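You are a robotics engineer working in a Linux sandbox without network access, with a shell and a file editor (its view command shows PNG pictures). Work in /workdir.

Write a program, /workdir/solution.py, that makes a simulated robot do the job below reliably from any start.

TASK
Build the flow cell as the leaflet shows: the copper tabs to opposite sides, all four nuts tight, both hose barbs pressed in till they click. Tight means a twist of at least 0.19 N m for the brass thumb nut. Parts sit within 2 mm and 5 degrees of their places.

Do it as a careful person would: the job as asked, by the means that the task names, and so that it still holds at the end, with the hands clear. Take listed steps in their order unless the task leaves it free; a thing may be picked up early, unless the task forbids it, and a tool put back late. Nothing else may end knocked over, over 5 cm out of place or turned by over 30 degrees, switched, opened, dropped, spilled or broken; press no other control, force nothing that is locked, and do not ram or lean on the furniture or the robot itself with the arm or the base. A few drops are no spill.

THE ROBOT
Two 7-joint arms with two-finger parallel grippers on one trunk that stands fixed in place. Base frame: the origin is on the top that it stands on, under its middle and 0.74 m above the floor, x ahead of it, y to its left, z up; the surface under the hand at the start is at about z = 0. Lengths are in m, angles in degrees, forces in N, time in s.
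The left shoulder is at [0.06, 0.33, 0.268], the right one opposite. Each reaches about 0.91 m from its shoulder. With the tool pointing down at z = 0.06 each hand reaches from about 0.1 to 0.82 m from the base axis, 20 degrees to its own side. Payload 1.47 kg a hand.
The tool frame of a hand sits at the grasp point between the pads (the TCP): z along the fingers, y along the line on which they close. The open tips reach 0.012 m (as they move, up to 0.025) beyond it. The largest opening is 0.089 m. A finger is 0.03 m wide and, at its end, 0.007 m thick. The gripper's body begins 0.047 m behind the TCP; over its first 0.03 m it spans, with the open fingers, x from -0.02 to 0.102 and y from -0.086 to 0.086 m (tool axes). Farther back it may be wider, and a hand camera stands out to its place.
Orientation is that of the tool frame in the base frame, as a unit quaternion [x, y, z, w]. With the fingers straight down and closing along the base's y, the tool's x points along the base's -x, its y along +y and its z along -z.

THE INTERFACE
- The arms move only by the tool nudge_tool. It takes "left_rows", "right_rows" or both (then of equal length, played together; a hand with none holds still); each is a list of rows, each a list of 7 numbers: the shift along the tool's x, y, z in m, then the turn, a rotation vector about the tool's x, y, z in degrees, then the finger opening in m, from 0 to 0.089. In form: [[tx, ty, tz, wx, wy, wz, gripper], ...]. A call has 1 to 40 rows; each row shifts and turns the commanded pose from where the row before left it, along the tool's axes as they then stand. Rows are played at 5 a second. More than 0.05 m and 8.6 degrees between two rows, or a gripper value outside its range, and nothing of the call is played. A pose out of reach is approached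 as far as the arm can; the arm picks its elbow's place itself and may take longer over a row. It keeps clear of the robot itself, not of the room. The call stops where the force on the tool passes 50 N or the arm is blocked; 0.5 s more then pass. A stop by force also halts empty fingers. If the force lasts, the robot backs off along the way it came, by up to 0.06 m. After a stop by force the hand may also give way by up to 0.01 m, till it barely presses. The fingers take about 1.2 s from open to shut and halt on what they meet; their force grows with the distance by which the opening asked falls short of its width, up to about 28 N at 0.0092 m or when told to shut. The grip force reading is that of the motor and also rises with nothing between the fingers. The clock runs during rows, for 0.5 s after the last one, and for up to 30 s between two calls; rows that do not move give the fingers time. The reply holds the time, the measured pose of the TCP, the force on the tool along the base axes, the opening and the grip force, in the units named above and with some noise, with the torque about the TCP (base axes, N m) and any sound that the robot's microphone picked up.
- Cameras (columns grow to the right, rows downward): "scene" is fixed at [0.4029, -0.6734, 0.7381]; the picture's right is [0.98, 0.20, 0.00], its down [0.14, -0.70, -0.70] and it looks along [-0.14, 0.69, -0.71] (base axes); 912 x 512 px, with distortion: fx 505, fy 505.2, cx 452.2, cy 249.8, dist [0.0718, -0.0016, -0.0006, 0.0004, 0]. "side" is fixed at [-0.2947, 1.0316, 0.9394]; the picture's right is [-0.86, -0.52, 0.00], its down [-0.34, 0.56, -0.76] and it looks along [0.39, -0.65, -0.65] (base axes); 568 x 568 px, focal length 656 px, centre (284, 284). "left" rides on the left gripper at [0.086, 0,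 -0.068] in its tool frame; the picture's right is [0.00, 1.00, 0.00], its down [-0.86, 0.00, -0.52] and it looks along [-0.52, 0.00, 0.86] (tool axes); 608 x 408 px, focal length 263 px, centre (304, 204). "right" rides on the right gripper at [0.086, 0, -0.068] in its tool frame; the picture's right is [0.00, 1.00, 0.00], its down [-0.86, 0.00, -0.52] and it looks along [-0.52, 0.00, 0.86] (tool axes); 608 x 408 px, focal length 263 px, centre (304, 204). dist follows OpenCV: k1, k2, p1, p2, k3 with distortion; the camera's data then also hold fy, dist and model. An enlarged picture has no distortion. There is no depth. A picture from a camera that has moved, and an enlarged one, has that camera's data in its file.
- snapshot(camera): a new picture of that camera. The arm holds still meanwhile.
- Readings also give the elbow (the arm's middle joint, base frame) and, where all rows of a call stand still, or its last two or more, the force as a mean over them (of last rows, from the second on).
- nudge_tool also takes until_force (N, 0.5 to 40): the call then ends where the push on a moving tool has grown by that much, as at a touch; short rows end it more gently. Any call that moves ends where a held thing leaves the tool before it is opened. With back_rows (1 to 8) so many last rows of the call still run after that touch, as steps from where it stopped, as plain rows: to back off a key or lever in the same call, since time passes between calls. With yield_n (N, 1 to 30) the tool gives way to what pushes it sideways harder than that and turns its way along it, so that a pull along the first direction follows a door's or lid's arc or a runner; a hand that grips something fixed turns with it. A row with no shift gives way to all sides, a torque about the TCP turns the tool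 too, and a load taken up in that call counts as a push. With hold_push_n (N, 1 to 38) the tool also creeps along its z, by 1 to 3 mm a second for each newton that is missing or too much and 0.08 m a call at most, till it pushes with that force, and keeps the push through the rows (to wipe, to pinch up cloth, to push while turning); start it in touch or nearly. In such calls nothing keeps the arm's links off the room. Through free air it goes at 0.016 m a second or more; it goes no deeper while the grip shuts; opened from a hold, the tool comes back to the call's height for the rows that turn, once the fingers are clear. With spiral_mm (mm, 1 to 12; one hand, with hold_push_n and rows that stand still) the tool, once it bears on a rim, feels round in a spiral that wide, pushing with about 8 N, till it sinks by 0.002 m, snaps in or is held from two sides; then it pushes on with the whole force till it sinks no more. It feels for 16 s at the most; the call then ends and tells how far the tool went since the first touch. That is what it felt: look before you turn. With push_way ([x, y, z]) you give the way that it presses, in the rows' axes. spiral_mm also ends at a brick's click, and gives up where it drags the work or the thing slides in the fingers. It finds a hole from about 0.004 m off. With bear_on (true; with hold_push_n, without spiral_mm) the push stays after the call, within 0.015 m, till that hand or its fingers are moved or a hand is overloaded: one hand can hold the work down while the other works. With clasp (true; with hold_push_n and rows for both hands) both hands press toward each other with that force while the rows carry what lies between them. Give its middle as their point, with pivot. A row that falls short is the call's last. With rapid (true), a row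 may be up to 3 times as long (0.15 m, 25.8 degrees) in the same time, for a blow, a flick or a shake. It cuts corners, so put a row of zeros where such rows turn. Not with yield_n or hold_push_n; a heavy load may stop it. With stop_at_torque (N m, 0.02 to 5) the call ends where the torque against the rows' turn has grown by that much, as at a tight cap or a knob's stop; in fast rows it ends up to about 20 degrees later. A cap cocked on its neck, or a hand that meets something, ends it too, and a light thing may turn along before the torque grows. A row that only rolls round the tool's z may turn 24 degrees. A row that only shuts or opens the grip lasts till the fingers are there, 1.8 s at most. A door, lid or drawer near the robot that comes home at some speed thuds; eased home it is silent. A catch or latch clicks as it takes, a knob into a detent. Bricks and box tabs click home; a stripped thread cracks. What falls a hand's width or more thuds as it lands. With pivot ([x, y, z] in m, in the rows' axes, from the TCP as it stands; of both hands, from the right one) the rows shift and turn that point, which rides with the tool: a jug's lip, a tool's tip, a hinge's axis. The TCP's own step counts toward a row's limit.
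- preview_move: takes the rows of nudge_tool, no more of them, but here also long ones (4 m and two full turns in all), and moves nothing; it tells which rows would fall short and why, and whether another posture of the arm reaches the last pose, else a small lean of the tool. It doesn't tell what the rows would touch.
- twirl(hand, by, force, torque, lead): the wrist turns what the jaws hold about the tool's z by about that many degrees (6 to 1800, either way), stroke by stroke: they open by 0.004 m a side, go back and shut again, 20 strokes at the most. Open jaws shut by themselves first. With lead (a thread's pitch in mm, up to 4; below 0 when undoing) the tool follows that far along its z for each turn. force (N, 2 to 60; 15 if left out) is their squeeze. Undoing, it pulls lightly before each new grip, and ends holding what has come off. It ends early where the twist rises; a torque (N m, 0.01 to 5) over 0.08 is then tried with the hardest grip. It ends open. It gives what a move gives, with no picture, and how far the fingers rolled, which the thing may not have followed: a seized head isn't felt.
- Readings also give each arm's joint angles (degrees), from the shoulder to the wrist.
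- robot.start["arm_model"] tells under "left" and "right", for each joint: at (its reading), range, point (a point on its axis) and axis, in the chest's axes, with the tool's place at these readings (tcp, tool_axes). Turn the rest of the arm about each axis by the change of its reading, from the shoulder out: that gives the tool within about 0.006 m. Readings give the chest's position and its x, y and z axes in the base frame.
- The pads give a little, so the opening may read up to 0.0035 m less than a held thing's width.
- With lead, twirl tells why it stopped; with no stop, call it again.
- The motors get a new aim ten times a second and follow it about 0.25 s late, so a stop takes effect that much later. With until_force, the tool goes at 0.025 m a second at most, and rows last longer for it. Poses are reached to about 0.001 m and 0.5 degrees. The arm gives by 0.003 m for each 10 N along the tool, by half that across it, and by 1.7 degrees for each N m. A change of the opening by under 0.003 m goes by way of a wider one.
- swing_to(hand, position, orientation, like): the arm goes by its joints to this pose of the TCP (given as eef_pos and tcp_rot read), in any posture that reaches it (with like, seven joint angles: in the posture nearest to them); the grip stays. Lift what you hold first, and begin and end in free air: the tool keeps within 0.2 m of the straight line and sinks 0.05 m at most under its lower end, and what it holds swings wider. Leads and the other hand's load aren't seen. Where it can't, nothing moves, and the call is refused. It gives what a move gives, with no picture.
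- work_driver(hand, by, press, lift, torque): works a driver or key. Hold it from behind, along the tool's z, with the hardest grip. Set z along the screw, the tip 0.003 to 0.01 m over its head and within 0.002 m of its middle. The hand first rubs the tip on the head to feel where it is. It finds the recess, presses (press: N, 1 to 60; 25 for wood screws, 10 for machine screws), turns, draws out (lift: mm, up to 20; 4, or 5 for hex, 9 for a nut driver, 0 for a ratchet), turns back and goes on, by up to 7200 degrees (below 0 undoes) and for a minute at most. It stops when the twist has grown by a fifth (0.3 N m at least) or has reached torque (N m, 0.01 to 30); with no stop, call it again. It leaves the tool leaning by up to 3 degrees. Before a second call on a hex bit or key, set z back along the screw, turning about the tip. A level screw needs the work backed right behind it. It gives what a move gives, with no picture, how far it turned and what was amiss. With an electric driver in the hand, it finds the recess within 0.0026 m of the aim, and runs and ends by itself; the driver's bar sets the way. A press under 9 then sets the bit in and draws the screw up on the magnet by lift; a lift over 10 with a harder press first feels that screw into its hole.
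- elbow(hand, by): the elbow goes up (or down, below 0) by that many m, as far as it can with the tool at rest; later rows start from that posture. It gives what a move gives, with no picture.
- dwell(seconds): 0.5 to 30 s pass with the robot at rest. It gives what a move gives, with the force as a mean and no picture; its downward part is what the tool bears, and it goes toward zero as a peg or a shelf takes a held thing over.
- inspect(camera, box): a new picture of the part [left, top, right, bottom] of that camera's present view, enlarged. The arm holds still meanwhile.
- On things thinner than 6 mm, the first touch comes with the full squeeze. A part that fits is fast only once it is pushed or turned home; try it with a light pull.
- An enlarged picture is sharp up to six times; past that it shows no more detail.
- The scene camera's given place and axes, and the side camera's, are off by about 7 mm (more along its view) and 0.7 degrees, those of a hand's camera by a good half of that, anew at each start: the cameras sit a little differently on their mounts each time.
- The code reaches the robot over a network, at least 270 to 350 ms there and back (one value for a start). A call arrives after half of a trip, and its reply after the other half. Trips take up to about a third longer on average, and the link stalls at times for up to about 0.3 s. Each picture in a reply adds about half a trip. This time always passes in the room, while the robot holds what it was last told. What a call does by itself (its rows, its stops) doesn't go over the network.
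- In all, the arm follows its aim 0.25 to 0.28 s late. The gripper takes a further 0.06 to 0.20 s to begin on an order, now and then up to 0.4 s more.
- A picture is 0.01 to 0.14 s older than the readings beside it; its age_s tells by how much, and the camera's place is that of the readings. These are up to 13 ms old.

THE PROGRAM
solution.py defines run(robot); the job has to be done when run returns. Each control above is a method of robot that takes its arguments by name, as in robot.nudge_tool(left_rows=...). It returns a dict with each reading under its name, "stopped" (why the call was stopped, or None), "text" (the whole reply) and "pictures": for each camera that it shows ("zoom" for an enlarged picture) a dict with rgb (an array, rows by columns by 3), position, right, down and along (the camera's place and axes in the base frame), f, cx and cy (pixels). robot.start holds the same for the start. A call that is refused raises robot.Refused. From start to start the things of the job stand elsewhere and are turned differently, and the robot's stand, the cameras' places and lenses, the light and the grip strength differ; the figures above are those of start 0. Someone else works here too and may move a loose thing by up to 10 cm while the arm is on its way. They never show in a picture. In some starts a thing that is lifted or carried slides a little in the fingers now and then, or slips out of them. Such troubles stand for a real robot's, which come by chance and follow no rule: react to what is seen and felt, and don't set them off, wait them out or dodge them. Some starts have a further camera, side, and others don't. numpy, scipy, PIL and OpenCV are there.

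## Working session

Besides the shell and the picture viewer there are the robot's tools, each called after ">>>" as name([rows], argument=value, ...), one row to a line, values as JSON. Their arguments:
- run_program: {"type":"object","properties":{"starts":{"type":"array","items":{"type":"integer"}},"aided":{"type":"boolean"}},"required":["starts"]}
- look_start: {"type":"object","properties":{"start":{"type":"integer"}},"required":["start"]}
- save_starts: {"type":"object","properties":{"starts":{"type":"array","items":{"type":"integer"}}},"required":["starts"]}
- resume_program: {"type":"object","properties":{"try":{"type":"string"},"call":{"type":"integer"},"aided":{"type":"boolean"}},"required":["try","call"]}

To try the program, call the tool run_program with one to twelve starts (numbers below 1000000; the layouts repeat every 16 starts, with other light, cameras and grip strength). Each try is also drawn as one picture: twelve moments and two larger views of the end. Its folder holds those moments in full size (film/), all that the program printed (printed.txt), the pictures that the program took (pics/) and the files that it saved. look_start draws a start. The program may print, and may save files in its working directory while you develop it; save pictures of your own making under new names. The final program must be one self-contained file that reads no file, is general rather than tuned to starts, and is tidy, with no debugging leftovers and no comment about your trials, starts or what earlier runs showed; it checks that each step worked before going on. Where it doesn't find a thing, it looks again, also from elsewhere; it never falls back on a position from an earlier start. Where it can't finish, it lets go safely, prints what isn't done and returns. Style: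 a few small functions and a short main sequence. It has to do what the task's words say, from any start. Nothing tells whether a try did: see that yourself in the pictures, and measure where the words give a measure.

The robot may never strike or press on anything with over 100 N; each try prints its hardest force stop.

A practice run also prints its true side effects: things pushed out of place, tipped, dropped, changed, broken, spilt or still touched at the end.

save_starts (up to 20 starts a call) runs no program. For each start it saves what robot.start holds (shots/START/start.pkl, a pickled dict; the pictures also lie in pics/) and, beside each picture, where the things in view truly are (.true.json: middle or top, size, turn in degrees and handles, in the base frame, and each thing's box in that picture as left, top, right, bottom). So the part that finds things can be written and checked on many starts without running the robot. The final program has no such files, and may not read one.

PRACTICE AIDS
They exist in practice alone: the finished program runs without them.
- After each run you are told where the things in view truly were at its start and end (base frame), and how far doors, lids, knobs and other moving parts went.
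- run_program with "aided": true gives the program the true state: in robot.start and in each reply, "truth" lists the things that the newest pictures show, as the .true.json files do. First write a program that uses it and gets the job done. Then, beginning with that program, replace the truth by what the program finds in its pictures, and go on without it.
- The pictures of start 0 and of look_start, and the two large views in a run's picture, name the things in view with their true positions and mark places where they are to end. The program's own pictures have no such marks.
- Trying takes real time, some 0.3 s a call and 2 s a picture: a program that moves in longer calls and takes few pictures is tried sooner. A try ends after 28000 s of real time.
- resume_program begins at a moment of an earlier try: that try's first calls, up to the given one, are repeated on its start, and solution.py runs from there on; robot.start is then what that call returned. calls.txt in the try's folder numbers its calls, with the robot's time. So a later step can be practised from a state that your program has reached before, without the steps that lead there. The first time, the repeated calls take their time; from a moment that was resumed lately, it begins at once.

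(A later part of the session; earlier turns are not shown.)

```bash
cd /workdir && cat src/e_*.py src/f_*.py
```

```text
# ---------------------------------------------------------------- what is known of the bench

GRIPS = {'collector': (.052, -.002), 'graphite': (.052, .004), 'gasket': (.052, -.002),
         'membrane': (.052, -.0015), 'insulator': (.052, -.001), 'end plate': (.034, .0135),
         'washer': (.016, .001), 'nut': (.0256, .0075), 'barb': (.014, .011)}
PLAY, EMPTY, NUT_UP, NUT_DOWN = .01, .001, .0886, .0825
WHOLE_BENCH = level((.36, .05), (.42, 1), CELL)
Grip = namedtuple('Grip', 'cost pose width final')


class Thing:
    """A part, with the low things round it that the fingers should avoid, and what was tried on it so far."""

    def __init__(self, kind, pose):
        self.kind, self.pose, self.snags = kind, pose, np.zeros((0, 3))
        self.failures, self.holders, self.dropped = [], [], False

    @property
    def middle(self):
        return self.pose.out(middle(self.kind))

    @property
    def cloud(self):
        return self.pose.out(cloud(self.kind))

    def coincides(self, pose):
        return apart(self.pose, pose) < (.015 if self.kind in ROUND else .04)

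    def gap(self, points):
        """How far points are from it, seen from above."""
        return np.linalg.norm(self.cloud[:, :2] - points[..., None, :2], axis=-1).min(-1)


def grasp(kind, spin, lean=0, slide=0):
    """The tool's pose in the frame of a part that it holds."""
    width, height = GRIPS[kind]
    R = down(spin, lean)
    pad = np.array([-.01 * np.sign(np.round(R[2, 0], 3)), 0, tip(width)])
    return Pose([slide, 0, height + .005 * abs(R[2, 0])] - R @ pad, R)


def plain_grips(kind):
    """The grips across a part's width; with the final ones it may be put in at once."""
    spins = range(0, 360, 15 if kind in ROUND else 180)
    slides = (0, .012, -.012, .024, -.024) if SOLIDS[kind][0, 2] == .044 else (0,)
    return [Grip(abs(lean) / 10 + 60 * abs(slide), grasp(kind, spin, lean, slide), GRIPS[kind][0], abs(lean) < 30 or kind not in ('washer', 'nut'))
            for lean, spin, slide in product((0, 15, -15, 30, -30, 45, -45), spins, slides)]


def odd_grips(thing):
    """Grips on what stands up of a part that lies askew, just to get it out and to right it."""
    points, size, below, grips = skin(thing.kind)[0], SOLIDS[thing.kind][0, 2], -thing.pose.R[2], []
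    slides, depths = ((0, .009, -.009), (size + .002, size - .002)) if thing.kind in ROUND else ((0, .018, -.018, .036, -.036), (.012, .007))
    for across, lean, slide, depth in product((Y, -Y, Z, -Z), (0, 22, -22, 45, -45), slides, depths):
        if abs(below @ across) < .8:
            sideways = unit(np.cross(across, below))
            R = np.c_[sideways, across, np.cross(sideways, across)] @ rot('y', lean)
            band = (points @ R)[np.abs(points @ R[:, 0] - slide) < .012]
            end = band[:, 2].min(initial=1) + depth
            between = band[band[:, 2] < end, 1]
            if len(between) > 2:
                width = np.ptp(between) + .0006
                pose = Pose(middle(thing.kind) + R @ [slide, between.min() + np.ptp(between) / 2, end - tip(width)], R)
                if (thing.pose @ pose).out(corners(fingers(width)))[:, 2].min() > 0:
                    grips.append(Grip(5 + 2 * R[2, 2] + abs(lean) / 60 + 30 * abs(slide) + 200 * (depths[0] - depth), pose, width, False))
    return grips


def backed(pose, by):
    return pose @ Pose(-by * Z)


def clearance(pose, prisms, points):
    """How far some prisms that ride on the tool stay from points."""
    near = points[np.linalg.norm((points - pose.p)[:, :2], axis=1) < .26]
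    return distance(prisms, pose.into(near)).min(initial=.15)


def by_cost(items):
    return sorted(items, key=lambda item: item[0])


class Bench:
    """The hands, the things round them, and the ways between these."""

    def __init__(self, robot):
        self.hands, self.able, self.busy = [Hand(robot, 'left'), Hand(robot, 'right')], [], None
        self.base, self.built, self.loose, self.absent, self.wanted = None, [], [], [], []
        self.tall = self.vacant = np.zeros((0, 3))
        self.load, self.grip, self.held, self.surveys, self.wall = None, None, None, 0, np.inf

    def things(self, but=None):
        return [thing for thing in (self.base, *self.built, *self.loose) if thing and thing is not but]

    def obstacles(self, but=None):
        return np.concatenate([self.tall, *[thing.cloud for thing in self.things(but)]])

    def covers(self, near=None):
        """What stands on the base and may hide things; for a part, the base and its neighbours too."""
        things = self.built + ([self.base, *self.loose] if near else [])
        return [(thing.pose, SOLIDS[thing.kind]) for thing in things
                if not near or thing is not near and apart(thing.pose, near.pose) < .15]

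    def move_base(self, pose):
        before, pose = self.base.pose.inverse(), Pose(pose.p * [1, 1, 0], rot('z', pose.yaw))
        for thing in self.built:
            thing.pose = pose @ before @ thing.pose
        self.base.pose = pose

    def plausible(self, kind, pose, but=None):
        """If a thing may lie somewhere: not in a place that something else is known to take."""
        for thing in self.things(but):
            if thing in self.loose and thing.kind == kind and thing.coincides(pose):
                return False
            if thing.kind == 'base':
                in_the_way = pose.p[2] < .012
            else:
                in_the_way = kind in ROUND and (thing in self.loose or thing.kind in ROUND) and thing.middle[2] > pose.p[2] - .007
            if in_the_way and thing.gap(pose.p) < .007:
                return False
        return np.linalg.norm(self.tall[:, :2] - pose.p[:2], axis=1).min(initial=1) > .01

    def park(self, hand):
        bearing = 65 * hand.side
        self.travel(hand, Pose(hand.shoulder + rot('z', bearing) @ [.32, 0, .08], down(bearing + 180)), alone=False)

    def way(self, hand, goal):
        """A route to goal that keeps off the wall and goes over what stands on the bench; a load is carried low."""
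        points, body, route = self.obstacles(self.load), gripper(hand.width), hand.route(goal)
        if self.load:
            load = self.held.out(corners(SOLIDS[self.load.kind]))
            body = np.r_[body, mm(disc(1000 * np.hypot(*load.T[:2]).max() + 10, -47, 1000 * load[:, 2].max()))]
        for i, pose in enumerate(route[1:-1], 1):
            pose += (min(0, self.wall - .02 - pose.out(corners(body))[:, 0].max()), 0, .055 - pose.out(load)[:, 2].min() if self.load else 0)
            while pose.p[2] < .36 and clearance(pose, body, points) < .015:
                pose += .01 * Z
            route[i] = pose
        heights = np.pad([pose.p[2] for pose in route], 1)
        return [Pose([*pose.p[:2], heights[i:i + 3].max()], pose.R) for i, pose in enumerate(route)] + [goal]

    def travel(self, hand, goal, *then, alone=True):
        """Takes a hand through free air to goal, in a posture from which it can go on to further poses."""
        if alone and self.busy is not hand:
            self.park(self.hands[hand is self.hands[0]])
            self.busy = hand
        if hand.elbow[2] < .42:
            hand.call('elbow', hand.aim, hand=hand.name, by=.2)
        postures = hand.postures((goal, *then)[-1])[0]
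        others = [posture for posture in postures if np.abs(posture - postures[0]).max() > 90]
        twisted = not self.load and len(postures) > 0 and bool(abs(hand.joints[4]) > 100 > abs(postures[0][4]))
        for posture in [None][twisted:] + list(postures[:1]) + others[:1]:
            if posture is not None:
                hand.shift(*self.way(hand, hand.tucked(hand.aim)))
                if hand.pose.p[2] > .19:
                    with suppress(Refusal):
                        hand.swing(hand.tucked(goal), posture)
            route = self.way(hand, goal)
            hindrance = hand.hindrance(route[0], *route[-2:0:-4][::-1], goal, *then)
            if not hindrance:
                return hand.shift(*route)
            if 'no clear posture' in hindrance:
                break
        raise Refusal(f'the {hand.name} hand finds no way')

    def free(self, hand, pose, width, points, gap):
        """If the gripper has room at a pose."""
        shape = gripper(width)
        posts = [(arm.shoulder, .068 if arm is hand else .14) for arm in self.hands] + [(.268 * Z, .05)]
        body = pose.out(corners(shape[6:]))
        return (all(clearance(pose, shape, top + np.arange(-.26, .08, .02)[:, None] * Z) > room for top, room in posts)
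                and body[:, 2].min() > .015 and body[:, 0].max() < self.wall - .01 and clearance(pose, shape, points) > gap)

    def viewpoint(self, hand, target, slant, reach, taken=(), aside=0):
        """A handy tool pose for a look at target, if it can be from another side than those taken."""
        points, found = self.obstacles(), []
        screens = points[(points[:, 2] > target[2] + .025) & (np.linalg.norm(points - target, axis=1) < reach)]
        for yaw in range(0, 360, 20):
            pose = hand.facing(target + rot('z', yaw) @ Y * aside, yaw, slant, reach)
            cost = hand.strain(pose)
            if cost < 3 and self.free(hand, pose, OPEN, points, .02):
                off_line = np.linalg.norm(np.cross(screens - target, unit((pose @ hand.mount).p - target)), axis=1)
                cost += 2 * (off_line.min(initial=1) < .02) + abs(wrap(pose.yaw - hand.pose.yaw)) / 200
                found.append((cost - min([70] + [abs(wrap(pose.yaw - other.yaw)) for other in taken]) / 15, pose))
        if not found:
            raise Trouble(f'the {hand.name} hand has no place to look from')
        return by_cost(found)[0][1]

    def effort(self, hand, tool, width, points):
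        """How awkward it is to let go of a load with the tool at a pose."""
        strain = hand.strain(tool, tool + .07 * Z)
        if strain > 4 or not self.free(hand, tool + .002 * Z, width + .006, points, .001):
            return np.inf
        return strain + 100 * max(.006 - clearance(tool, gripper(width + .006), points), 0)

    def delivery(self, hand, thing, held, target):
        """Of the poses that a held part may be given at target, the handiest, with its cost."""
        points = self.obstacles(thing)
        points = points[points[:, 2] > target.p[2] + .004]
        spins = range(0, 360, 20 if thing.kind in ROUND else 360 if thing.kind == 'collector' else 180)
        poses = [target @ Pose(R=rot('z', spin)) for spin in spins]
        return by_cost([(self.effort(hand, pose @ held.inverse(), GRIPS[thing.kind][0], points), pose) for pose in poses])[0]

    def plan(self, thing, target):
        """The best way to take a thing up: a hand and a grip."""
        points, deliveries, best = self.obstacles(thing), {}, (30, None, None)
        for grip, hand in product(by_cost(plain_grips(thing.kind) + odd_grips(thing)), self.able):
            tool, width = thing.pose @ grip.pose, grip.width + PLAY
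            cost = grip.cost + (tool.tilt / 40) ** 2 + .4 * (hand is not self.busy) + .6 * thing.holders.count(hand)
            cost += sum(.4 + 4 * (np.linalg.norm(turn_of(R.T @ tool.R)) < .5) for other, R in thing.failures if other is hand)
            if cost > best[0] or tool.R[2, 2] > -.5:
                continue
            cost += hand.strain(tool, backed(tool, .07))
            if cost > best[0] or not self.free(hand, tool, width, points, -.002):
                continue
            key = hand, round(grip.pose.R[2, 0], 2) if thing.kind in ROUND else id(grip)
            if target and grip.final and key not in deliveries:
                deliveries[key] = self.delivery(hand, thing, grip.pose.inverse(), target)[0]
            gap = clearance(tool, gripper(width), np.r_[points, thing.snags])
            cost += 150 * max(.008 - gap, 0) + 2 * (gap < 0) + (min(deliveries.get(key, 0), 5) if grip.final else 4)
            best = by_cost([best, (cost, hand, grip)])[0]
        return best[1:]
# ---------------------------------------------------------------- looking

SWEEPS = {'left': ((90, (.1, .3, .5, .7, .9)), (-90, (.4, .2, 0))), 'right': ((-90, (-.2, -.4, -.6)), (90, (-.3, -.1, .1)))}


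def survey(bench):
    """Takes pictures along the whole bench, each time from other places, and maps what is free of it."""
    offset, views = ((.36, 0, 0), (.31, -.06, 0), (.4, .05, 0))[bench.surveys % 3], []
    bench.surveys += 1
    for hand in sorted(bench.hands, key=lambda hand: hand is not bench.busy):
        hand.grip, own = OPEN, []
        for yaw, places in SWEEPS[hand.name]:
            for y in places:
                with suppress(Trouble):
                    bench.travel(hand, hand.facing(offset + y * Y, yaw, 41, .48))
                    own.append(hand.look())
        if own:
            hand.lens.tint = np.median(np.concatenate([view.bench_samples() for view in own]), 0)[:2]
        views += own
    chart(bench, views)
    return views


def chart(bench, views):
    """Notes where the wall and big things stand and where the bench top is vacant."""
    heights, top = bulky(views, WHOLE_BENCH), overlay(views, WHOLE_BENCH, 'bench') > .6
    bench.wall = WHOLE_BENCH[top.sum(1) * CELL > .25, 0, 0].max(initial=.6)
    bench.tall = (WHOLE_BENCH + heights[..., None] * Z)[::4, ::4][heights[::4, ::4] > 0]
    room = cv2.distanceTransform(np.uint8(top), cv2.DIST_L2, 5) * CELL
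    bench.vacant = WHOLE_BENCH[::8, ::8][room[::8, ::8] > .06]
    note('wall', bench.wall)  #D


def calibrate(bench, hand):
    """Looks at the base from several sides: tells where it is, and how the hand's camera sits."""
    views, places, pose = [], [], bench.base.pose
    for slant, reach, aside in ((36, .22, .07), (48, .25, 0), (36, .22, -.07), (26, .2, 0), (40, .21, 0)):
        with suppress(Trouble):
            places.append(bench.viewpoint(hand, pose.p + .04 * Z, slant, reach, places, aside))
    if len(places) < 4:
        return
    for place in sorted(places, key=lambda place: wrap(place.yaw - hand.bearing(place))):
        with suppress(Trouble):
            bench.travel(hand, place)
            views.append(hand.look(bench.base.cloud))
    for reaches in ((.01, .008, .006, .005, .004), (.004, .003, .003, .002), FINE, FINE):
        pose, share = fit('base', pose, views, FLAT, reaches, lens=hand.lens)
    note('calibrated', hand.name, len(views), pose, share, hand.lens.error.p * 1e3, np.degrees(turn_of(hand.lens.error.R)) * 10)  #D
    dump('calib', views=views, start=bench.base.pose)  #D
    if share > .6 and len(views) > 3:
        bench.base.pose = pose
        bench.able.append(hand)
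    else:
        hand.lens.error = Pose()


def find_base(bench):
    """Finds the base, with its x axis to the robot's left, and calibrates the cameras on it."""
    for _ in range(3):
        views = survey(bench)
        bench.base = None
        for pose in [pose for _, pose in spot('base', views, WHOLE_BENCH, (0,)) if bench.plausible('base', pose)][:2]:
            bench.base = Thing('base', pose)
< truncated lines 285-371 >
... mark.cloud])
    covers = [(other.pose, SOLIDS[other.kind]) for other in {*bench.built, thing} - {mark}]
    dump('cell', view=view, base=bench.base.pose, kind=thing.kind, pose=thing.pose, covers=covers, held=thing is bench.load)  #D
    pose, share = polish(mark.kind, mark.pose, [view], covers, 8, NEAR)
    note('mark', pose, share)  #D
    if share < (.3 if thing.kind == 'end plate' else .45):
        sketch('lost' + thing.kind, view, [(mark.kind, pose)])  #D
        raise Astray('the base is not made out')
    place, held = bench.base.pose.inverse() @ thing.pose, thing is bench.load
    bench.move_base(pose @ mark.pose.inverse() @ bench.base.pose)
    thing.pose = thing.pose if held else bench.base.pose @ place
    give = UPRIGHT if thing.kind in ROUND and not held else FREE / 10
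    pose, share = polish(thing.kind, thing.pose, [view], bench.covers(thing), 16, give)
    if thing.kind in ROUND and held and abs(pose.p[2] - thing.pose.p[2]) < .003:
        pose = fit(thing.kind, Pose([*pose.p[:2], thing.pose.p[2]], pose.R), [view], LEVEL, (.003, .002, *FINE))[0]
    note('cell', thing.kind, bench.base.pose.inverse() @ pose, share, 'world', pose, 'moved', np.linalg.norm(pose.p - thing.pose.p) * 1e3)  #D
    sketch('cell' + thing.kind, view, [(thing.kind, pose), (mark.kind, mark.pose)])  #D
    if share > .5:
        thing.pose = levelled(pose)
    return share > .5


# ---------------------------------------------------------------- handling

def lower(hand, goal, force=4):
    """Goes to goal by touch, the last of the way slowly; tells how far before it the hand was stopped."""
    if np.linalg.norm(goal.p - hand.aim.p) < .008 or not hand.move(backed(goal, .005), step=.004, until_force=force):
        hand.move(goal, step=.001, until_force=force)
    return (goal.p - hand.pose.p) @ goal.R[:, 2]


def approach(bench, thing, target):
    """Brings a hand over a measured thing, ready to grip it; gives that hand and its grip."""
    for _ in range(6):
        hand, grip = bench.plan(thing, target)
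        if not hand:
            break
        hand.grip, tool = grip.width + PLAY, thing.pose @ grip.pose
        thing.failures.append((hand, tool.R))
        note('plan', hand.name, grip.cost, grip.pose, grip.width, grip.final, tool)  #D
        with suppress(Refusal):
            bench.travel(hand, backed(tool, .075), tool)
            return hand, grip
    raise Trouble('no hand gets at it')


def take(bench, thing, target=None):
    """Grips a measured thing."""
    hand, grip = approach(bench, thing, target)
    tool, view = thing.pose @ grip.pose, hand.look(thing.cloud)
    pose, share = fit(thing.kind, thing.pose, [view], FREE / 30, covers=bench.covers(thing))
    note('hover', pose, share)  #D
    sketch('hover' + thing.kind, view, [(thing.kind, pose)], bench.covers(thing))  #D
    if grip.final and (share < .4 or apart(pose, thing.pose) > .003):
        thing.failures.pop()
        raise Trouble('it has moved')
    if thing.pose.tilt < 20:
        hand.shift(backed(tool, .024))
    early = lower(hand, tool)
    note('early', early * 1e3)  #D
    if early > .0035:
        thing.snags = np.r_[thing.snags, hand.pose.out([(0, side * (grip.width / 2 + .008), tip(grip.width) - .003) for side in (1, -1)])]
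        raise Trouble('the fingers meet something beside it')
    if early > .001:
        hand.move(backed(hand.aim, .0005))
    hand.set_grip(0)
    if hand.width < EMPTY or abs(hand.width - grip.width) > (.004 if grip.final else .009):
        hand.set_grip(grip.width + PLAY)
        raise Trouble('the fingers missed it')
    thing.failures.pop()
    thing.holders.append(hand)
    bench.load, bench.grip, thing.dropped = thing, grip, False
    bench.held = grip.pose.inverse() + hand.pose.into(tool.p) * [1, 0, 1]


def lift(bench):
    """Takes the load up, and off the studs if it is among them."""
    hand = bench.busy
    hand.shift(hand.aim + .01 * Z, step=.005)
    points = (hand.pose @ bench.held).out(corners(SOLIDS[bench.load.kind]))
    if bench.base.gap(points).min() < .01:
        hand.shift(hand.aim + max(.01, .112 - points[:, 2].min()) * Z, step=.015)
    else:
        hand.shift(backed(hand.aim, .03))


def release(bench, height=0):
    """Lets go of the load and takes the hand up."""
    hand, thing = bench.busy, bench.load
    thing.pose, thing.snags, bench.load = hand.pose @ bench.held, np.zeros((0, 3)), None
    hand.set_grip(bench.grip.width + .006)
    hand.shift(backed(hand.aim, .014), step=.005)
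    hand.shift(hand.aim + max(.04, height - hand.aim.p[2]) * Z)


def laying(bench, place, yaw, limit):
    """The tool's pose that has the load on the bench top, as level as it gets with the tool tilted by limit at most."""
    R, kind = rot('z', yaw) @ bench.held.R.T, bench.load.kind
    R = turned(unit(np.cross(R[:, 2], -Z)) * max(np.arccos(np.clip(-R[2, 2], -1, 1)) - np.radians(limit), 0)) @ R
    lowest = np.r_[bench.held.out(skin(kind)[0] + middle(kind)), corners(fingers(bench.grip.width))] @ R[2]
    return Pose(place - [*R[:2] @ bench.held.out(middle(kind)), lowest.min()], R)


def set_down(bench):
    """Puts the load on a vacant piece of the bench, near the base."""
    lift(bench)
    hand, thing, places, points = bench.busy, bench.load, bench.vacant, bench.obstacles(bench.load)
    for other in bench.things(thing):
        places = places[other.gap(places) > .06]
    cost = np.linalg.norm(places - bench.base.pose.p, axis=1) + .5 * np.linalg.norm(places - hand.pose.p, axis=1)
    cost += 3 * sum(np.maximum(.28 - np.linalg.norm((places - arm.shoulder)[:, :2], axis=1), 0) for arm in bench.hands)
    cost += 3 * np.maximum(.22 - places[:, 0], 0) + 3 * np.maximum(places[:, 0] - bench.base.pose.p[0] - .12, 0)
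    for limit in (50, 30):
        tools = [(5 * cost[i], laying(bench, places[i], yaw, limit)) for i in np.argsort(cost)[:40:2] for yaw in range(0, 360, 30)]
        for effort, tool in by_cost([(far + bench.effort(hand, tool, bench.grip.width, points), tool) for far, tool in tools])[:15:5]:
            note('set down', effort, tool)  #D
            if effort < np.inf:
                with suppress(Refusal):
                    bench.travel(hand, tool + .04 * Z, tool)
                    lower(hand, tool + -.003 * Z)
                    return release(bench)
    raise Trouble('there is no room to put it down')


def tool_for(bench, seat, height):
    """The tool's pose that has the load over its seat at some height."""
    return bench.base.pose @ Pose([*seat.p[:2], height], seat.R) @ bench.held.inverse()


def load_height(bench):
    return (bench.busy.pose @ bench.held).p[2]


def line_up(bench):
    """Measures how the load sits in the fingers, and the cell under it."""
    hand, thing = bench.busy, bench.load
    thing.pose = hand.pose @ bench.held
    if hand.width < bench.grip.width - .006 or not sight_cell(bench, hand, thing):
        raise Trouble('it is no longer well held')
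    bench.held = hand.pose.inverse() @ thing.pose


def enter(bench, seat, entry):
    """Brings the load over its pins or its hole, lines it up by sight and feels it in."""
    hand = bench.busy
    lift(bench)
    bench.travel(hand, tool_for(bench, seat, .112), tool_for(bench, seat, seat.p[2]))
    line_up(bench)
    for radius in (.0025, .003, .004):
        if hand.move(tool_for(bench, seat, entry + .006), step=.01, until_force=6) and load_height(bench) > entry + .008:
            raise Trouble('something is in the way')
        line_up(bench)
        goal = tool_for(bench, seat, entry - .005)
        hand.shift(goal + .008 * Z)
        hand.move(goal, step=.001, until_force=8)
        note('entry', bench.base.pose.inverse() @ hand.pose @ bench.held)  #D
        if entry - .0035 < load_height(bench) < entry + .003:
            hand.rub(goal, radius)
            note('rubbed', bench.base.pose.inverse() @ hand.pose @ bench.held)  #D
        if load_height(bench) < entry - .003:
            return bench.move_base(bench.base.pose + (hand.pose.p - goal.p))
    raise Trouble('it does not go in')


def settle(bench, seat):
    """Lowers the load to its seat by touch, presses a barb till it clicks, works the end plate down, and lets go."""
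    hand, thing, height = bench.busy, bench.load, seat.p[2]
    if load_height(bench) > height + .009:
        hand.move(tool_for(bench, seat, height + .005), step=.003, until_force=10)
    for force in (8, 14, 22, 30) if thing.kind == 'barb' else (5,):
        hand.move(tool_for(bench, seat, height - .002 - force / 2500), step=.001, until_force=force)
        if hand.clicked:
            break
    note('seated', bench.base.pose.inverse() @ hand.pose @ bench.held, hand.clicked)  #D
    if thing.kind == 'end plate' or thing.kind != 'barb' and load_height(bench) > height + .003:
        hand.rub(tool_for(bench, seat, max(height - .0025, load_height(bench) - .005)), .003, 2.2 * (thing.kind not in ROUND))
        hand.move(tool_for(bench, seat, height - .003), step=.001, until_force=5)
        note('reseated', bench.base.pose.inverse() @ hand.pose @ bench.held)  #D
    if load_height(bench) > height + .005:
        raise Trouble('it does not go down')
    release(bench, .15)
    thing.pose = bench.base.pose @ seat


def excess(bench, thing, seat):
    """How far a measured thing stands above its seat at its worst corner; infinitely, if it is not over it."""
    pose, points = bench.base.pose.inverse() @ thing.pose, corners(SOLIDS[thing.kind][:1])
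    turn = abs(wrap(pose.yaw - seat.yaw))
    turn = 0 if thing.kind in ROUND else turn if thing.kind == 'collector' else min(turn, 180 - turn)
    over = apart(pose, seat) < .0025 and pose.R[2, 2] > .996 and turn < 4 and pose.p[2] > seat.p[2] - .003
    return (pose.out(points) - seat.out(points))[:, 2].max() if over else np.inf


def in_place(bench, thing, seat):
    slack = .001 + .0002 * len(thing.holders) if thing.kind == 'end plate' else .0028 if thing.kind in ROUND else .0018
    note('excess', excess(bench, thing, seat) * 1e3)  #D
    return excess(bench, thing, seat) < slack


def recover(bench):
    """After a mishap: puts down what is still held, and gets the hand clear."""
    hand, thing = bench.busy, bench.load
    if thing:
        with suppress(Trouble):
            hand.set_grip(0)
            if hand.width > EMPTY:
                return set_down(bench)
    if bench.load:
        with suppress(Trouble):
            hand.set_grip(0)
            if hand.width > EMPTY:
                lower(hand, hand.aim + -load_height(bench) * Z)
            release(bench)
        bench.load, thing.dropped, thing.pose = None, True, Pose([*thing.pose.p[:2], .035], rot('z', thing.pose.yaw))
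    elif hand.pose.p[2] < .13:
        with suppress(Trouble):
            hand.shift(backed(hand.aim, .03), step=.01)
            hand.shift(hand.aim + .03 * Z)


def persist(bench, what, step, *arguments):
    """Repeats a step till it has worked."""
    for _ in range(12):
        try:
            return step(bench, *arguments)
        except Trouble as trouble:
            print(f'{what}: {trouble}')
            note('TROUBLE', what, trouble)  #D
            recover(bench)
            if isinstance(trouble, Astray):
                with suppress(Trouble):
                    follow_base(bench)
    raise Trouble(f'{what} did not work')


def uncover(bench, thing):
    """Lays a graphite plate flat on the bench if it lies on other things; tells if it did."""
    if thing in bench.loose:
        measure(bench, thing)
        if thing.pose.tilt > 5 or thing.pose.p[2] > .005:
            take(bench, thing)
            set_down(bench)
            return True


def pick(bench, kind):
    """A loose part of some kind, first one that lies on top of others; looks round if none is known."""
    if not any(thing.kind == kind for thing in bench.loose):
        list_parts(bench, survey(bench))
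    things = [thing for thing in bench.loose if thing.kind == kind]
    if not things:
        raise Trouble('none is in sight')
    return max(things, key=lambda thing: (thing.dropped, bench.base.gap(thing.middle) < .01, thing.pose.p[2] > .023))


def install(bench, kind, seat, entry):
    """Fetches a part and puts it in its place."""
    thing = pick(bench, kind)
    note('====', kind, thing.pose)  #D
    measure(bench, thing, bench.base.pose @ seat)
    if kind == 'barb' or not in_place(bench, thing, seat):
        entered = seat.p[2] + excess(bench, thing, seat) < entry - .003
        take(bench, thing, bench.base.pose @ seat)
        effort, pose = bench.delivery(bench.busy, thing, bench.held, bench.base.pose @ seat)
        if not bench.grip.final or effort == np.inf:
            raise Trouble('it has to be gripped anew')
        facing = bench.base.pose.inverse() @ (Pose(pose.p, rot('z', thing.pose.yaw)) if entered else pose)
        if not entered:
            enter(bench, facing, entry)
        settle(bench, facing)
        if not (locate if kind == 'end plate' else sight_cell)(bench, bench.busy, thing) or not in_place(bench, thing, seat):
            raise Trouble('it is not seen in its place')
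    thing.pose = bench.base.pose @ seat
    bench.loose.remove(thing)
    bench.wanted.remove(kind)
    bench.built.append(thing)


def nut_grip(bench, nut):
    """The hand and its tool's pose that turn a nut most easily."""
    ways, points = [], bench.obstacles(nut)
    for hand in bench.able:
        tools = [nut.pose @ grasp('nut', spin) for spin in range(0, 360, 30)]
        strains = [min(hand.strain(tool), 6) for tool in tools]
        ways += [(strain + 2 * np.mean(strains) + .5 * (hand is not bench.busy), hand, tool)
                 for strain, tool in zip(strains, tools) if bench.free(hand, tool + .002 * Z, .036, points, 0)]
    if not ways:
        raise Trouble('no hand gets at it')
    return by_cost(ways)[0][1:]


def screw(bench, nut, torque):
    """Turns a nut down till its twist reaches torque; tells how far it turned."""
    hand, tool = nut_grip(bench, nut)
    hand.grip, rolled, place = .036, 0, bench.base.pose.into(nut.pose.p)
    bench.travel(hand, tool + .03 * Z, tool)
    if sight_cell(bench, hand, nut) and abs(nut.pose.p[2] - place[2]) > .002:
        place[2] = np.clip(nut.pose.p[2], NUT_DOWN, NUT_UP)
    for _ in range(5):
        nut.pose = bench.base.pose @ Pose(place)
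        if lower(hand, Pose((nut.pose @ grasp('nut', 0)).p, down(hand.pose.yaw + 180))) > .003:
            raise Trouble('the fingers do not get round it')
        reply = hand.call('twirl', hand=hand.name, by=1500, lead=1, force=15, torque=torque)
        hand.grip, rolled = .036, rolled + reply['fingers rolled']
        place[2] = nut.pose.p[2] = max(place[2] - reply['fingers rolled'] / 360e3, NUT_DOWN)
        if 'twist' in str(reply['stopped']) and place[2] < NUT_DOWN + .0035:
            hand.shift(hand.aim + .01 * Z, step=.005)
            hand.shift(hand.aim + .025 * Z)
            return rolled
    raise Trouble('it does not go down')
```

```bash
cd /workdir && cat src/g_*.py; ls src; cat dbg.py
```

```text
# ---------------------------------------------------------------- the job

def seat(height, place=(0, 0), yaw=0):
    return Pose(np.array([*place, height]) / 1000, rot('z', yaw))


PLATES = [('collector', seat(19), .069), ('graphite', seat(22), .069), ('gasket', seat(34), .069),
          ('membrane', seat(36.5), .069), ('gasket', seat(40.5), .069), ('graphite', seat(43), .069),
          ('collector', seat(55, yaw=180), .069), ('insulator', seat(58), .069), ('end plate', seat(63), .0945)]
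WASHERS = [('washer', seat(75, stud), .0945) for stud in STUDS]
NUTS = [('nut', seat(1000 * NUT_UP, stud), .0945) for stud in STUDS]
BARBS = [('barb', seat(80.5, port), .089) for port in PORTS]
SNUG, TIGHT = .08, .26


def prepare(bench):
    """Finds the base and the parts, and takes the graphite plates off what they may cover."""
    list_parts(bench, find_base(bench))
    plates = [thing for thing in bench.loose if thing.kind == 'graphite']
    if any([persist(bench, 'uncovering the parts', uncover, plate) for plate in plates]):
        list_parts(bench, survey(bench))


def tighten(bench):
    """Runs the nuts down, then tightens them crosswise till none turns any more."""
    nuts = [thing for thing in bench.built if thing.kind == 'nut']
    for torque in (SNUG, TIGHT, TIGHT, TIGHT):
        if max([persist(bench, 'turning a nut', screw, nut, torque) for nut in nuts]) < 90 and torque == TIGHT:
            break


def put_in(bench, parts):
    for part in parts:
        persist(bench, f'putting in the {part[0]}', install, *part)


def run(robot):
    robot = Logged(robot)  #D
    bench, tight = Bench(robot), False
    bench.wanted = [kind for kind, _, _ in PLATES + WASHERS + NUTS + BARBS]
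    try:
        prepare(bench)
        put_in(bench, PLATES + WASHERS + NUTS)
        tighten(bench)
        tight = True
        put_in(bench, BARBS)
        print('The flow cell is built.')
    except Trouble as trouble:
        print(f'Stopped: {trouble}. Not put in: {", ".join(bench.wanted)}.' + ' The nuts are not tight.' * (not tight))
    for hand in bench.hands:
        with suppress(Trouble):
            bench.park(hand)
a_geometry.py
b_vision.py
c_finding.py
d_arm.py
e_bench.py
f_steps.py
g_main.py
import time as _time, pickle as _pickle, base64 as _b64
np.set_printoptions(precision=1,suppress=True,linewidth=220)
_S={'n':0,'t':0,'k':0}
def _f(x):
    if isinstance(x,Pose): return '(%.1f %.1f %.1f y%.1f t%.1f)'%(*(x.p*1e3),x.yaw,x.tilt)
    if isinstance(x,(float,np.floating)): return '%.3f'%x
    if isinstance(x,(list,tuple)): return '['+' '.join(map(_f,x))+']'
    return str(x)
def note(*a):
    with open('log.txt','a') as f: f.write('%d %.0fs '%(_S['n'],_S['t'])+' '.join(map(_f,a))+'\n')
def sketch(tag,view,things,covers=()):
    im=view.rgb.copy()
    for kind,pose in things:
        for u,v in view.project(pose.out(visible_edges(kind,pose,view,covers)[0]))+.5: im[int(v),int(u)]=(0,255,0)
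    _S['k']+=1;cv2.imwrite('k%03d_%d_%s.jpg'%(_S['k'],_S['n'],tag.replace(' ','')),im[...,::-1])
def _plain(x):
    if isinstance(x,View): return ('V',cv2.imencode('.png',x.rgb)[1],_plain(x.told),_plain(x.lens.error),x.lens.tint,x.f,x.centre,_plain(x.fingers))
    if isinstance(x,Pose): return ('P',x.p,x.R)
    if isinstance(x,(list,tuple)): return [_plain(y) for y in x]
    return x
def dump(tag,**kw):
    _pickle.dump({k:_plain(v) for k,v in kw.items()},open('d%04d_%s.pkl'%(_S['n'],tag.replace(' ','')),'wb'))
def keep(name,state):
    _pickle.dump(state,open('state_%d_%s.pkl'%(_S['n'],name),'wb'))
class Logged:
    def __init__(s,r): s._r=r;s.start=r.start;s.Refused=r.Refused
    def __getattr__(s,name):
        def call(**kw):
            _S['n']+=1
            with open('clock.txt','a') as f: f.write('%d %s %.2f %.2f %.2f\n'%(_S['n'],name,_S['t'],_time.time(),_time.process_time()))
            try: r=getattr(s._r,name)(**kw)
            except s._r.Refused as e: note('  REFUSED',name,str(e)[:300]);raise
            _S['t']=r.get('time',_S['t'])
            if r.get('truth') and name in('snapshot','inspect'):
                import json
                with open('truth.txt','a') as f: f.write(json.dumps([_S['n'],r['truth']])+'\n')
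            if name in('snapshot','inspect','preview_move'): return r
            h=kw.get('hand') or ('left' if 'left_rows' in kw else 'right' if 'right_rows' in kw else _S.get('h','left'));_S['h']=h
            opts={k:v for k,v in kw.items() if k not in('left_rows','right_rows','hand','position','orientation','like')}
            extra={k:(str(v).replace('the force on the tool changed by as much as was asked','FORCE').split('; the commanded')[0] if k=='stopped' else v) for k,v in r.items() if not k.startswith(('left_','right_','chest')) and k not in('text','truth','pictures','time') and 'allow' not in k and v is not None}
            note('   ',h[0],name[:5],len(kw.get(h+'_rows',())),opts or '',Pose(r[h+'_eef_pos'],Rotation.from_quat(r[h+'_tcp_rot']).as_matrix()),'F',np.array(r[h+'_ft_force']),'w%.1f/%.0f'%(r[h+'_gripper_width']*1e3,r[h+'_gripper_force']),'J',np.round(r[h+'_joint angles']).astype(int).tolist() if name=='swing_to' or len(kw.get(h+'_rows',()))>4 else '',extra or '',r['text'][-500:] if name=='twirl' and 0 else '')
            return r
        return call

def fixstart(robot):
    """After a resume robot.start is only a reply: add what the true start holds."""
    st=dict(robot.start);robot.start=st
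    for h in('left','right'):
        r=robot._r.snapshot(camera=h);st['pictures']=dict(st.get('pictures') or {},**r['pictures'])
    if 'left_eef_pos' not in st: st.update({k:v for k,v in robot._r.dwell(seconds=.5).items() if k!='pictures'});_S['n']+=1
    st.setdefault('arm_model',{h:dict(point=[[.06,y,0]],range=[[-175.0, 175.0], [-116.0, 118.0], [-175.0, 175.0], [-3.0, 181.0], [-175.0, 175.0], [-95.0, 178.0], [-175.0, 175.0]]) for h,y in(('left',.33),('right',-.33))});_S['n']+=2
```

```bash
cd /workdir && sed -n 55,160p src/f_steps.py; cat mock.py; cat t10.py; cat dev.py
```

```text
def find_base(bench):
    """Finds the base, with its x axis to the robot's left, and calibrates the cameras on it."""
    for _ in range(3):
        views = survey(bench)
        bench.base = None
        for pose in [pose for _, pose in spot('base', views, WHOLE_BENCH, (0,)) if bench.plausible('base', pose)][:2]:
            bench.base = Thing('base', pose)
            for hand in sorted(bench.hands, key=lambda hand: hand is not bench.busy):
                calibrate(bench, hand)
            if bench.able:
                return views
    raise Trouble('the base is not found')


def list_parts(bench, views):
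    """Lists the parts that are still wanted where the views show them."""
    chart(bench, views)
    bench.loose = []
    for kind in sorted(set(bench.wanted), key=lambda kind: (kind in ROUND, kind)):
        found = []
        for score, pose in spot(kind, views, WHOLE_BENCH):
            doubts = sum(thing.kind == kind and thing.coincides(pose) for thing in bench.absent)
            found.append((-score * .4 ** (doubts + (apart(pose, bench.base.pose) > .65)), pose))
        for cost, pose in by_cost(found):
            if sum(thing.kind == kind for thing in bench.loose) < bench.wanted.count(kind) and bench.plausible(kind, pose):
                bench.loose.append(Thing(kind, pose))
                note('listed', kind, pose, -cost)  #D


def guess(bench, thing, views, expected):
    """Where wide views show a thing that was expected somewhere; three or more also show one that lies askew."""
    centre = expected.out(middle(thing.kind))
    if len(views) > 2:
        found = [pose for _, pose in hunt(thing.kind, views, bench.things(thing), centre)]
    else:
        spots = spot(thing.kind, views, level(centre[:2], (.16, .16), CELL), np.arange(0, .1 if expected.p[2] > .023 else .02, .013))
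        found = [pose for _, pose in by_cost([(score * (3 * apart(pose, expected) - 1), pose) for score, pose in spots])]
    note('sighted', thing.kind, found[:3])  #D
    return next((pose for pose in found if bench.plausible(thing.kind, pose, thing)), expected)


def locate(bench, hand, thing):
    """Looks at a thing from two sides or more, and follows it if it was moved; tells if it was made out."""
    hand.grip, expected, places, wide, close = OPEN, thing.pose, [], [], []
    kinds = ('washer', 'barb') if thing.kind in ('washer', 'barb') else (thing.kind,)
    for count in (1, 2, 3, 4):
        places.append(bench.viewpoint(hand, thing.middle, 42, .27, places))
        bench.travel(hand, places[-1])
        wide.append(hand.look())
        thing.pose = guess(bench, thing, wide, expected)
        close.append(hand.look(thing.cloud))
        if count > 1:
            dump(thing.kind, wide=wide, close=close, rough=thing.pose, expected=expected, covers=bench.covers(thing), known=[[t.kind, t.pose] for t in bench.things(thing)])  #D
            views = [near if near.inside(near.project(thing.cloud)).mean() > .7 else far for near, far in zip(close, wide)][-3:]
            fits = [(*estimate(kind, thing.pose, wide[-3:], views, bench.covers(thing), count > 2), kind) for kind in kinds]
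            pose, share, kind = max(fits, key=share_of)
            note('measured', fits)  #D
            for view in views: sketch(kind, view, [(kind, pose)], bench.covers(thing))  #D
            if share > .7 - .08 * (kind == 'barb') - .05 * (count > 2):
                break
    if share > .45:
        thing.kind, thing.pose, thing.snags = kind, pose, np.r_[thing.snags, clutter(wide, kind, pose)]
    return share > .45


def measure(bench, thing, target=None):
    """Measures a loose part with the hand that is likely to take it."""
    listed = Thing(thing.kind, thing.pose)
    hand = bench.plan(thing, target)[0] or min(bench.able, key=lambda hand: abs(apart(Pose(hand.shoulder), thing.pose) - .4))
    if not locate(bench, hand, thing):
        bench.loose = [other for other in bench.loose if other is not thing and not (thing.dropped and other.kind == thing.kind)]
        bench.absent.append(listed)
        raise Trouble('it is not where it seemed to be')
    if thing.kind != listed.kind:
        raise Trouble(f'what was taken for it is a {thing.kind}')


def follow_base(bench):
    """Finds the base again, by what lies on top."""
    top = [thing for thing in (bench.base, *bench.built) if thing.kind not in ROUND][-1]
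    before = top.pose
    try:
        found, after = locate(bench, bench.busy, top), top.pose
    finally:
        top.pose = before
    if found:
        turn = wrap(2 * (after.yaw - before.yaw)) / 2
        bench.move_base(Pose(after.p, rot('z', turn) @ before.R) @ before.inverse() @ bench.base.pose)


def sight_cell(bench, hand, thing):
    """Measures the cell anew, and a part on or over it; tells if that part was made out."""
    mark = next((other for other in bench.built if other.kind == 'end plate'), bench.base)
    view = hand.look(np.r_[thing.cloud, mark.cloud])
    covers = [(other.pose, SOLIDS[other.kind]) for other in {*bench.built, thing} - {mark}]
    dump('cell', view=view, base=bench.base.pose, kind=thing.kind, pose=thing.pose, covers=covers, held=thing is bench.load)  #D
    pose, share = polish(mark.kind, mark.pose, [view], covers, 8, NEAR)
    note('mark', pose, share)  #D
    if share < (.3 if thing.kind == 'end plate' else .45):
        sketch('lost' + thing.kind, view, [(mark.kind, pose)])  #D
        raise Astray('the base is not made out')
    place, held = bench.base.pose.inverse() @ thing.pose, thing is bench.load
    bench.move_base(pose @ mark.pose.inverse() @ bench.base.pose)
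    thing.pose = thing.pose if held else bench.base.pose @ place
# kinematic stand-in for smoke tests: no physics; pictures are a flat map of the bench
import pickle,numpy as np,sys,cv2,os
from scipy.spatial.transform import Rotation as Rot
class Mock:
    class Refused(Exception): pass
    def __init__(s,n):
        s.start=pickle.load(open(f'/workdir/shots/{n}/start.pkl','rb'));s.r={k:v for k,v in s.start.items() if k not in('pictures','arm_model')};s.r['stopped']=None
        f=f'/tmp/flat{n}.npy'
        if not os.path.exists(f):
            import dev as D
            vs=D.tinted(n);G=D.level((.35,0),(.5,1.2),.001)+.012*D.Z;a=b=0
            for v in vs: w=v.trust(G)[...,None]**4;a=a+w*D.sample(v.rgb,v.project(G));b=b+w
            np.save(f,(a/(b+1e-9)).astype('u1'))
        s.flat=np.load(f);s.m={}
        for h in('left','right'):
            p,R=s.pose(h);c=s.start['pictures'][h];s.m[h]=(R.T@(c['position']-p),R.T@np.c_[c['right'],c['down'],c['along']])
    def pose(s,h): return np.array(s.r[h+'_eef_pos']),Rot.from_quat(s.r[h+'_tcp_rot']).as_matrix()
    def nudge_tool(s,left_rows=None,right_rows=None,**kw):
        for h,rows in(('left',left_rows),('right',right_rows)):
            if not rows: continue
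            assert len(rows)<=40
            p=np.array(s.r[h+'_eef_pos']);R=Rot.from_quat(s.r[h+'_tcp_rot'])
            for r in rows:
                assert np.linalg.norm(r[:3])<=.05 and np.linalg.norm(r[3:6])<=8.6 and 0<=r[6]<=.089,r
                p=p+R.apply(r[:3]);R=R*Rot.from_rotvec(r[3:6],degrees=True)
            s.r[h+'_eef_pos']=list(p);s.r[h+'_tcp_rot']=list(R.as_quat())
            if r[6]: s.r[h+'_gripper_width']=s.w=r[6]
            else: s.r[h+'_gripper_width']=s.w-.01
        return dict(s.r)
    def preview_move(s,**kw): return dict(text='every row is in reach')
    def swing_to(s,hand,position,orientation,like):
        s.r[hand+'_eef_pos']=position;s.r[hand+'_tcp_rot']=orientation;s.r[hand+'_joint angles']=like;return dict(s.r)
    def pic(s,h,box=(0,0,608,408)):
        p,R=s.pose(h);p,R=p+R@s.m[h][0],R@s.m[h][1];k=608/(box[2]-box[0]);f,cx,cy=263.4*k,(304-box[0])*k,(204-box[1])*k
        u,v=np.meshgrid(np.arange(608)+.5,np.arange(408)+.5);d=np.dstack([(u-cx)/f,(v-cy)/f,u*0+1])@R.T;q=p+d*((.012-p[2])/np.minimum(d[...,2:],-1e-3))
        rgb=cv2.remap(s.flat,np.float32((q[...,1]+1.2)*1e3),np.float32((q[...,0]+.15)*1e3),1)
        return dict(rgb=rgb,position=p,right=R[:,0],down=R[:,1],along=R[:,2],f=f,cx=cx,cy=cy)
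    def snapshot(s,camera): return dict(pictures={camera:s.pic(camera)})
    def inspect(s,camera,box): return dict(pictures={'zoom':s.pic(camera,box)})
    def twirl(s,**kw): return dict(s.r,text='',stopped='the twist',**{'fingers rolled':2400 if kw['torque']<.1 else 20})
    def dwell(s,**kw): return dict(s.r)
from dev import *
import sys,time,re
def kind_of(pr): return next(k for k,v in SOLIDS.items() if v.shape==pr.shape and np.allclose(v,pr) or k=='nut' and np.isclose(pr[0,2],.0128))
ims=[]
for f in sorted(sum([glob.glob(a) for a in sys.argv[1:]],[])):
    kind=re.search(r'd\d+_(\w+)\.pkl',f).group(1).replace('endplate','end plate')
    d=undump(f);t=time.time()
    known=[Thing(kind_of(pr),p) for p,pr in d['covers']]
    H=hunt(kind,d['wide'],known,d['expected'].p)
    print(f[5:],len(d['wide']),'%.1fs'%(time.time()-t),len(H))
    for s,p in H[:4]: print('    %.3f'%s,show(Pose(p.out(middle(kind)),p.R)))
    for v in (d['wide']*2)[:4]:
        c=v.project(H[0][1].out(middle(kind))).astype(int);r=90
        im=draw(v,[(kind,H[0][1])],scale=2)
        ims.append(np.pad(im,((600,600),(600,600),(0,0)))[600+(c[1]-r)*2:600+(c[1]+r)*2,600+(c[0]-r)*2:600+(c[0]+r)*2])
im=np.vstack([np.hstack(ims[i:i+4]) for i in range(0,len(ims),4)])
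cv2.imwrite('v/a.png',im[...,::-1])
import glob,json,os
for _f in sorted(glob.glob('/workdir/src/[a-f]_*.py')): exec(compile(open(_f).read(),_f,'exec'))
from ortho import load
from mont import mont
np.set_printoptions(precision=2,suppress=True,linewidth=200)
def draw(view,things,covers=(),scale=1,crop=None):
    im=cv2.resize(view.rgb,None,fx=scale,fy=scale,interpolation=cv2.INTER_CUBIC)
    for kind,pose in things:
        e=visible_edges(kind,pose,view,covers)
        for u,v in (view.project(pose.out(e[0]))+.5)*scale: im[int(v),int(u)]=(0,255,0)
    if crop: h,w=im.shape[:2]; im=im[h//2-crop:h//2+crop,w//2-crop:w//2+crop]
    return im
def show(p): return '%s yaw %.2f tilt %.2f'%(p.p*1000,p.yaw,p.tilt)
import pickle
def views_of(s):
    d=glob.glob(f'/workdir/runs/02[01]_start{s}/survey.pkl')[0];lens={'left':Lens(),'right':Lens()};out=[]
    for name,yaw,y,rgb,p,R,f,c,hp,hR,w in pickle.load(open(d,'rb')):
        v=View(dict(right=R[:,0],down=R[:,1],along=R[:,2],position=p,f=f,cx=c[0]+.5,cy=c[1]+.5,rgb=rgb),lens[name],[(Pose(hp,hR),fingers(w))])
        v.name,v.yaw,v.y=name,yaw,y;out.append(v)
    return out
def tinted(s):
    vs=views_of(s)
    for name in('left','right'):
        own=[v for v in vs if v.name==name]
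        own[0].lens.tint=np.median(np.concatenate([v.bench_samples() for v in own]),0)[:2]
    return vs
K={'curre':'collector','graph':'graphite','gaske':'gasket','membr':'membrane','insul':'insulator','end p':'end plate','sprin':'washer','brass':'nut'}
def _rich(x):
    if isinstance(x,tuple) and x[0]=='P': return Pose(x[1],x[2])
    if isinstance(x,tuple) and x[0]=='V':
        _,png,told,err,tint,f,c,fing=x;told=_rich(told);l=Lens();l.error=_rich(err);l.tint=tint;R=told.R
        return View(dict(right=R[:,0],down=R[:,1],along=R[:,2],position=told.p,f=f,cx=c[0]+.5,cy=c[1]+.5,rgb=cv2.imdecode(png,-1)),l,_rich(fing))
    if isinstance(x,list): return [_rich(y) for y in x]
    return x
def undump(f): return {k:_rich(v) for k,v in pickle.load(open(f,'rb')).items()}
def note(*a): pass
def sketch(*a): pass
def dump(*a,**k): pass
```

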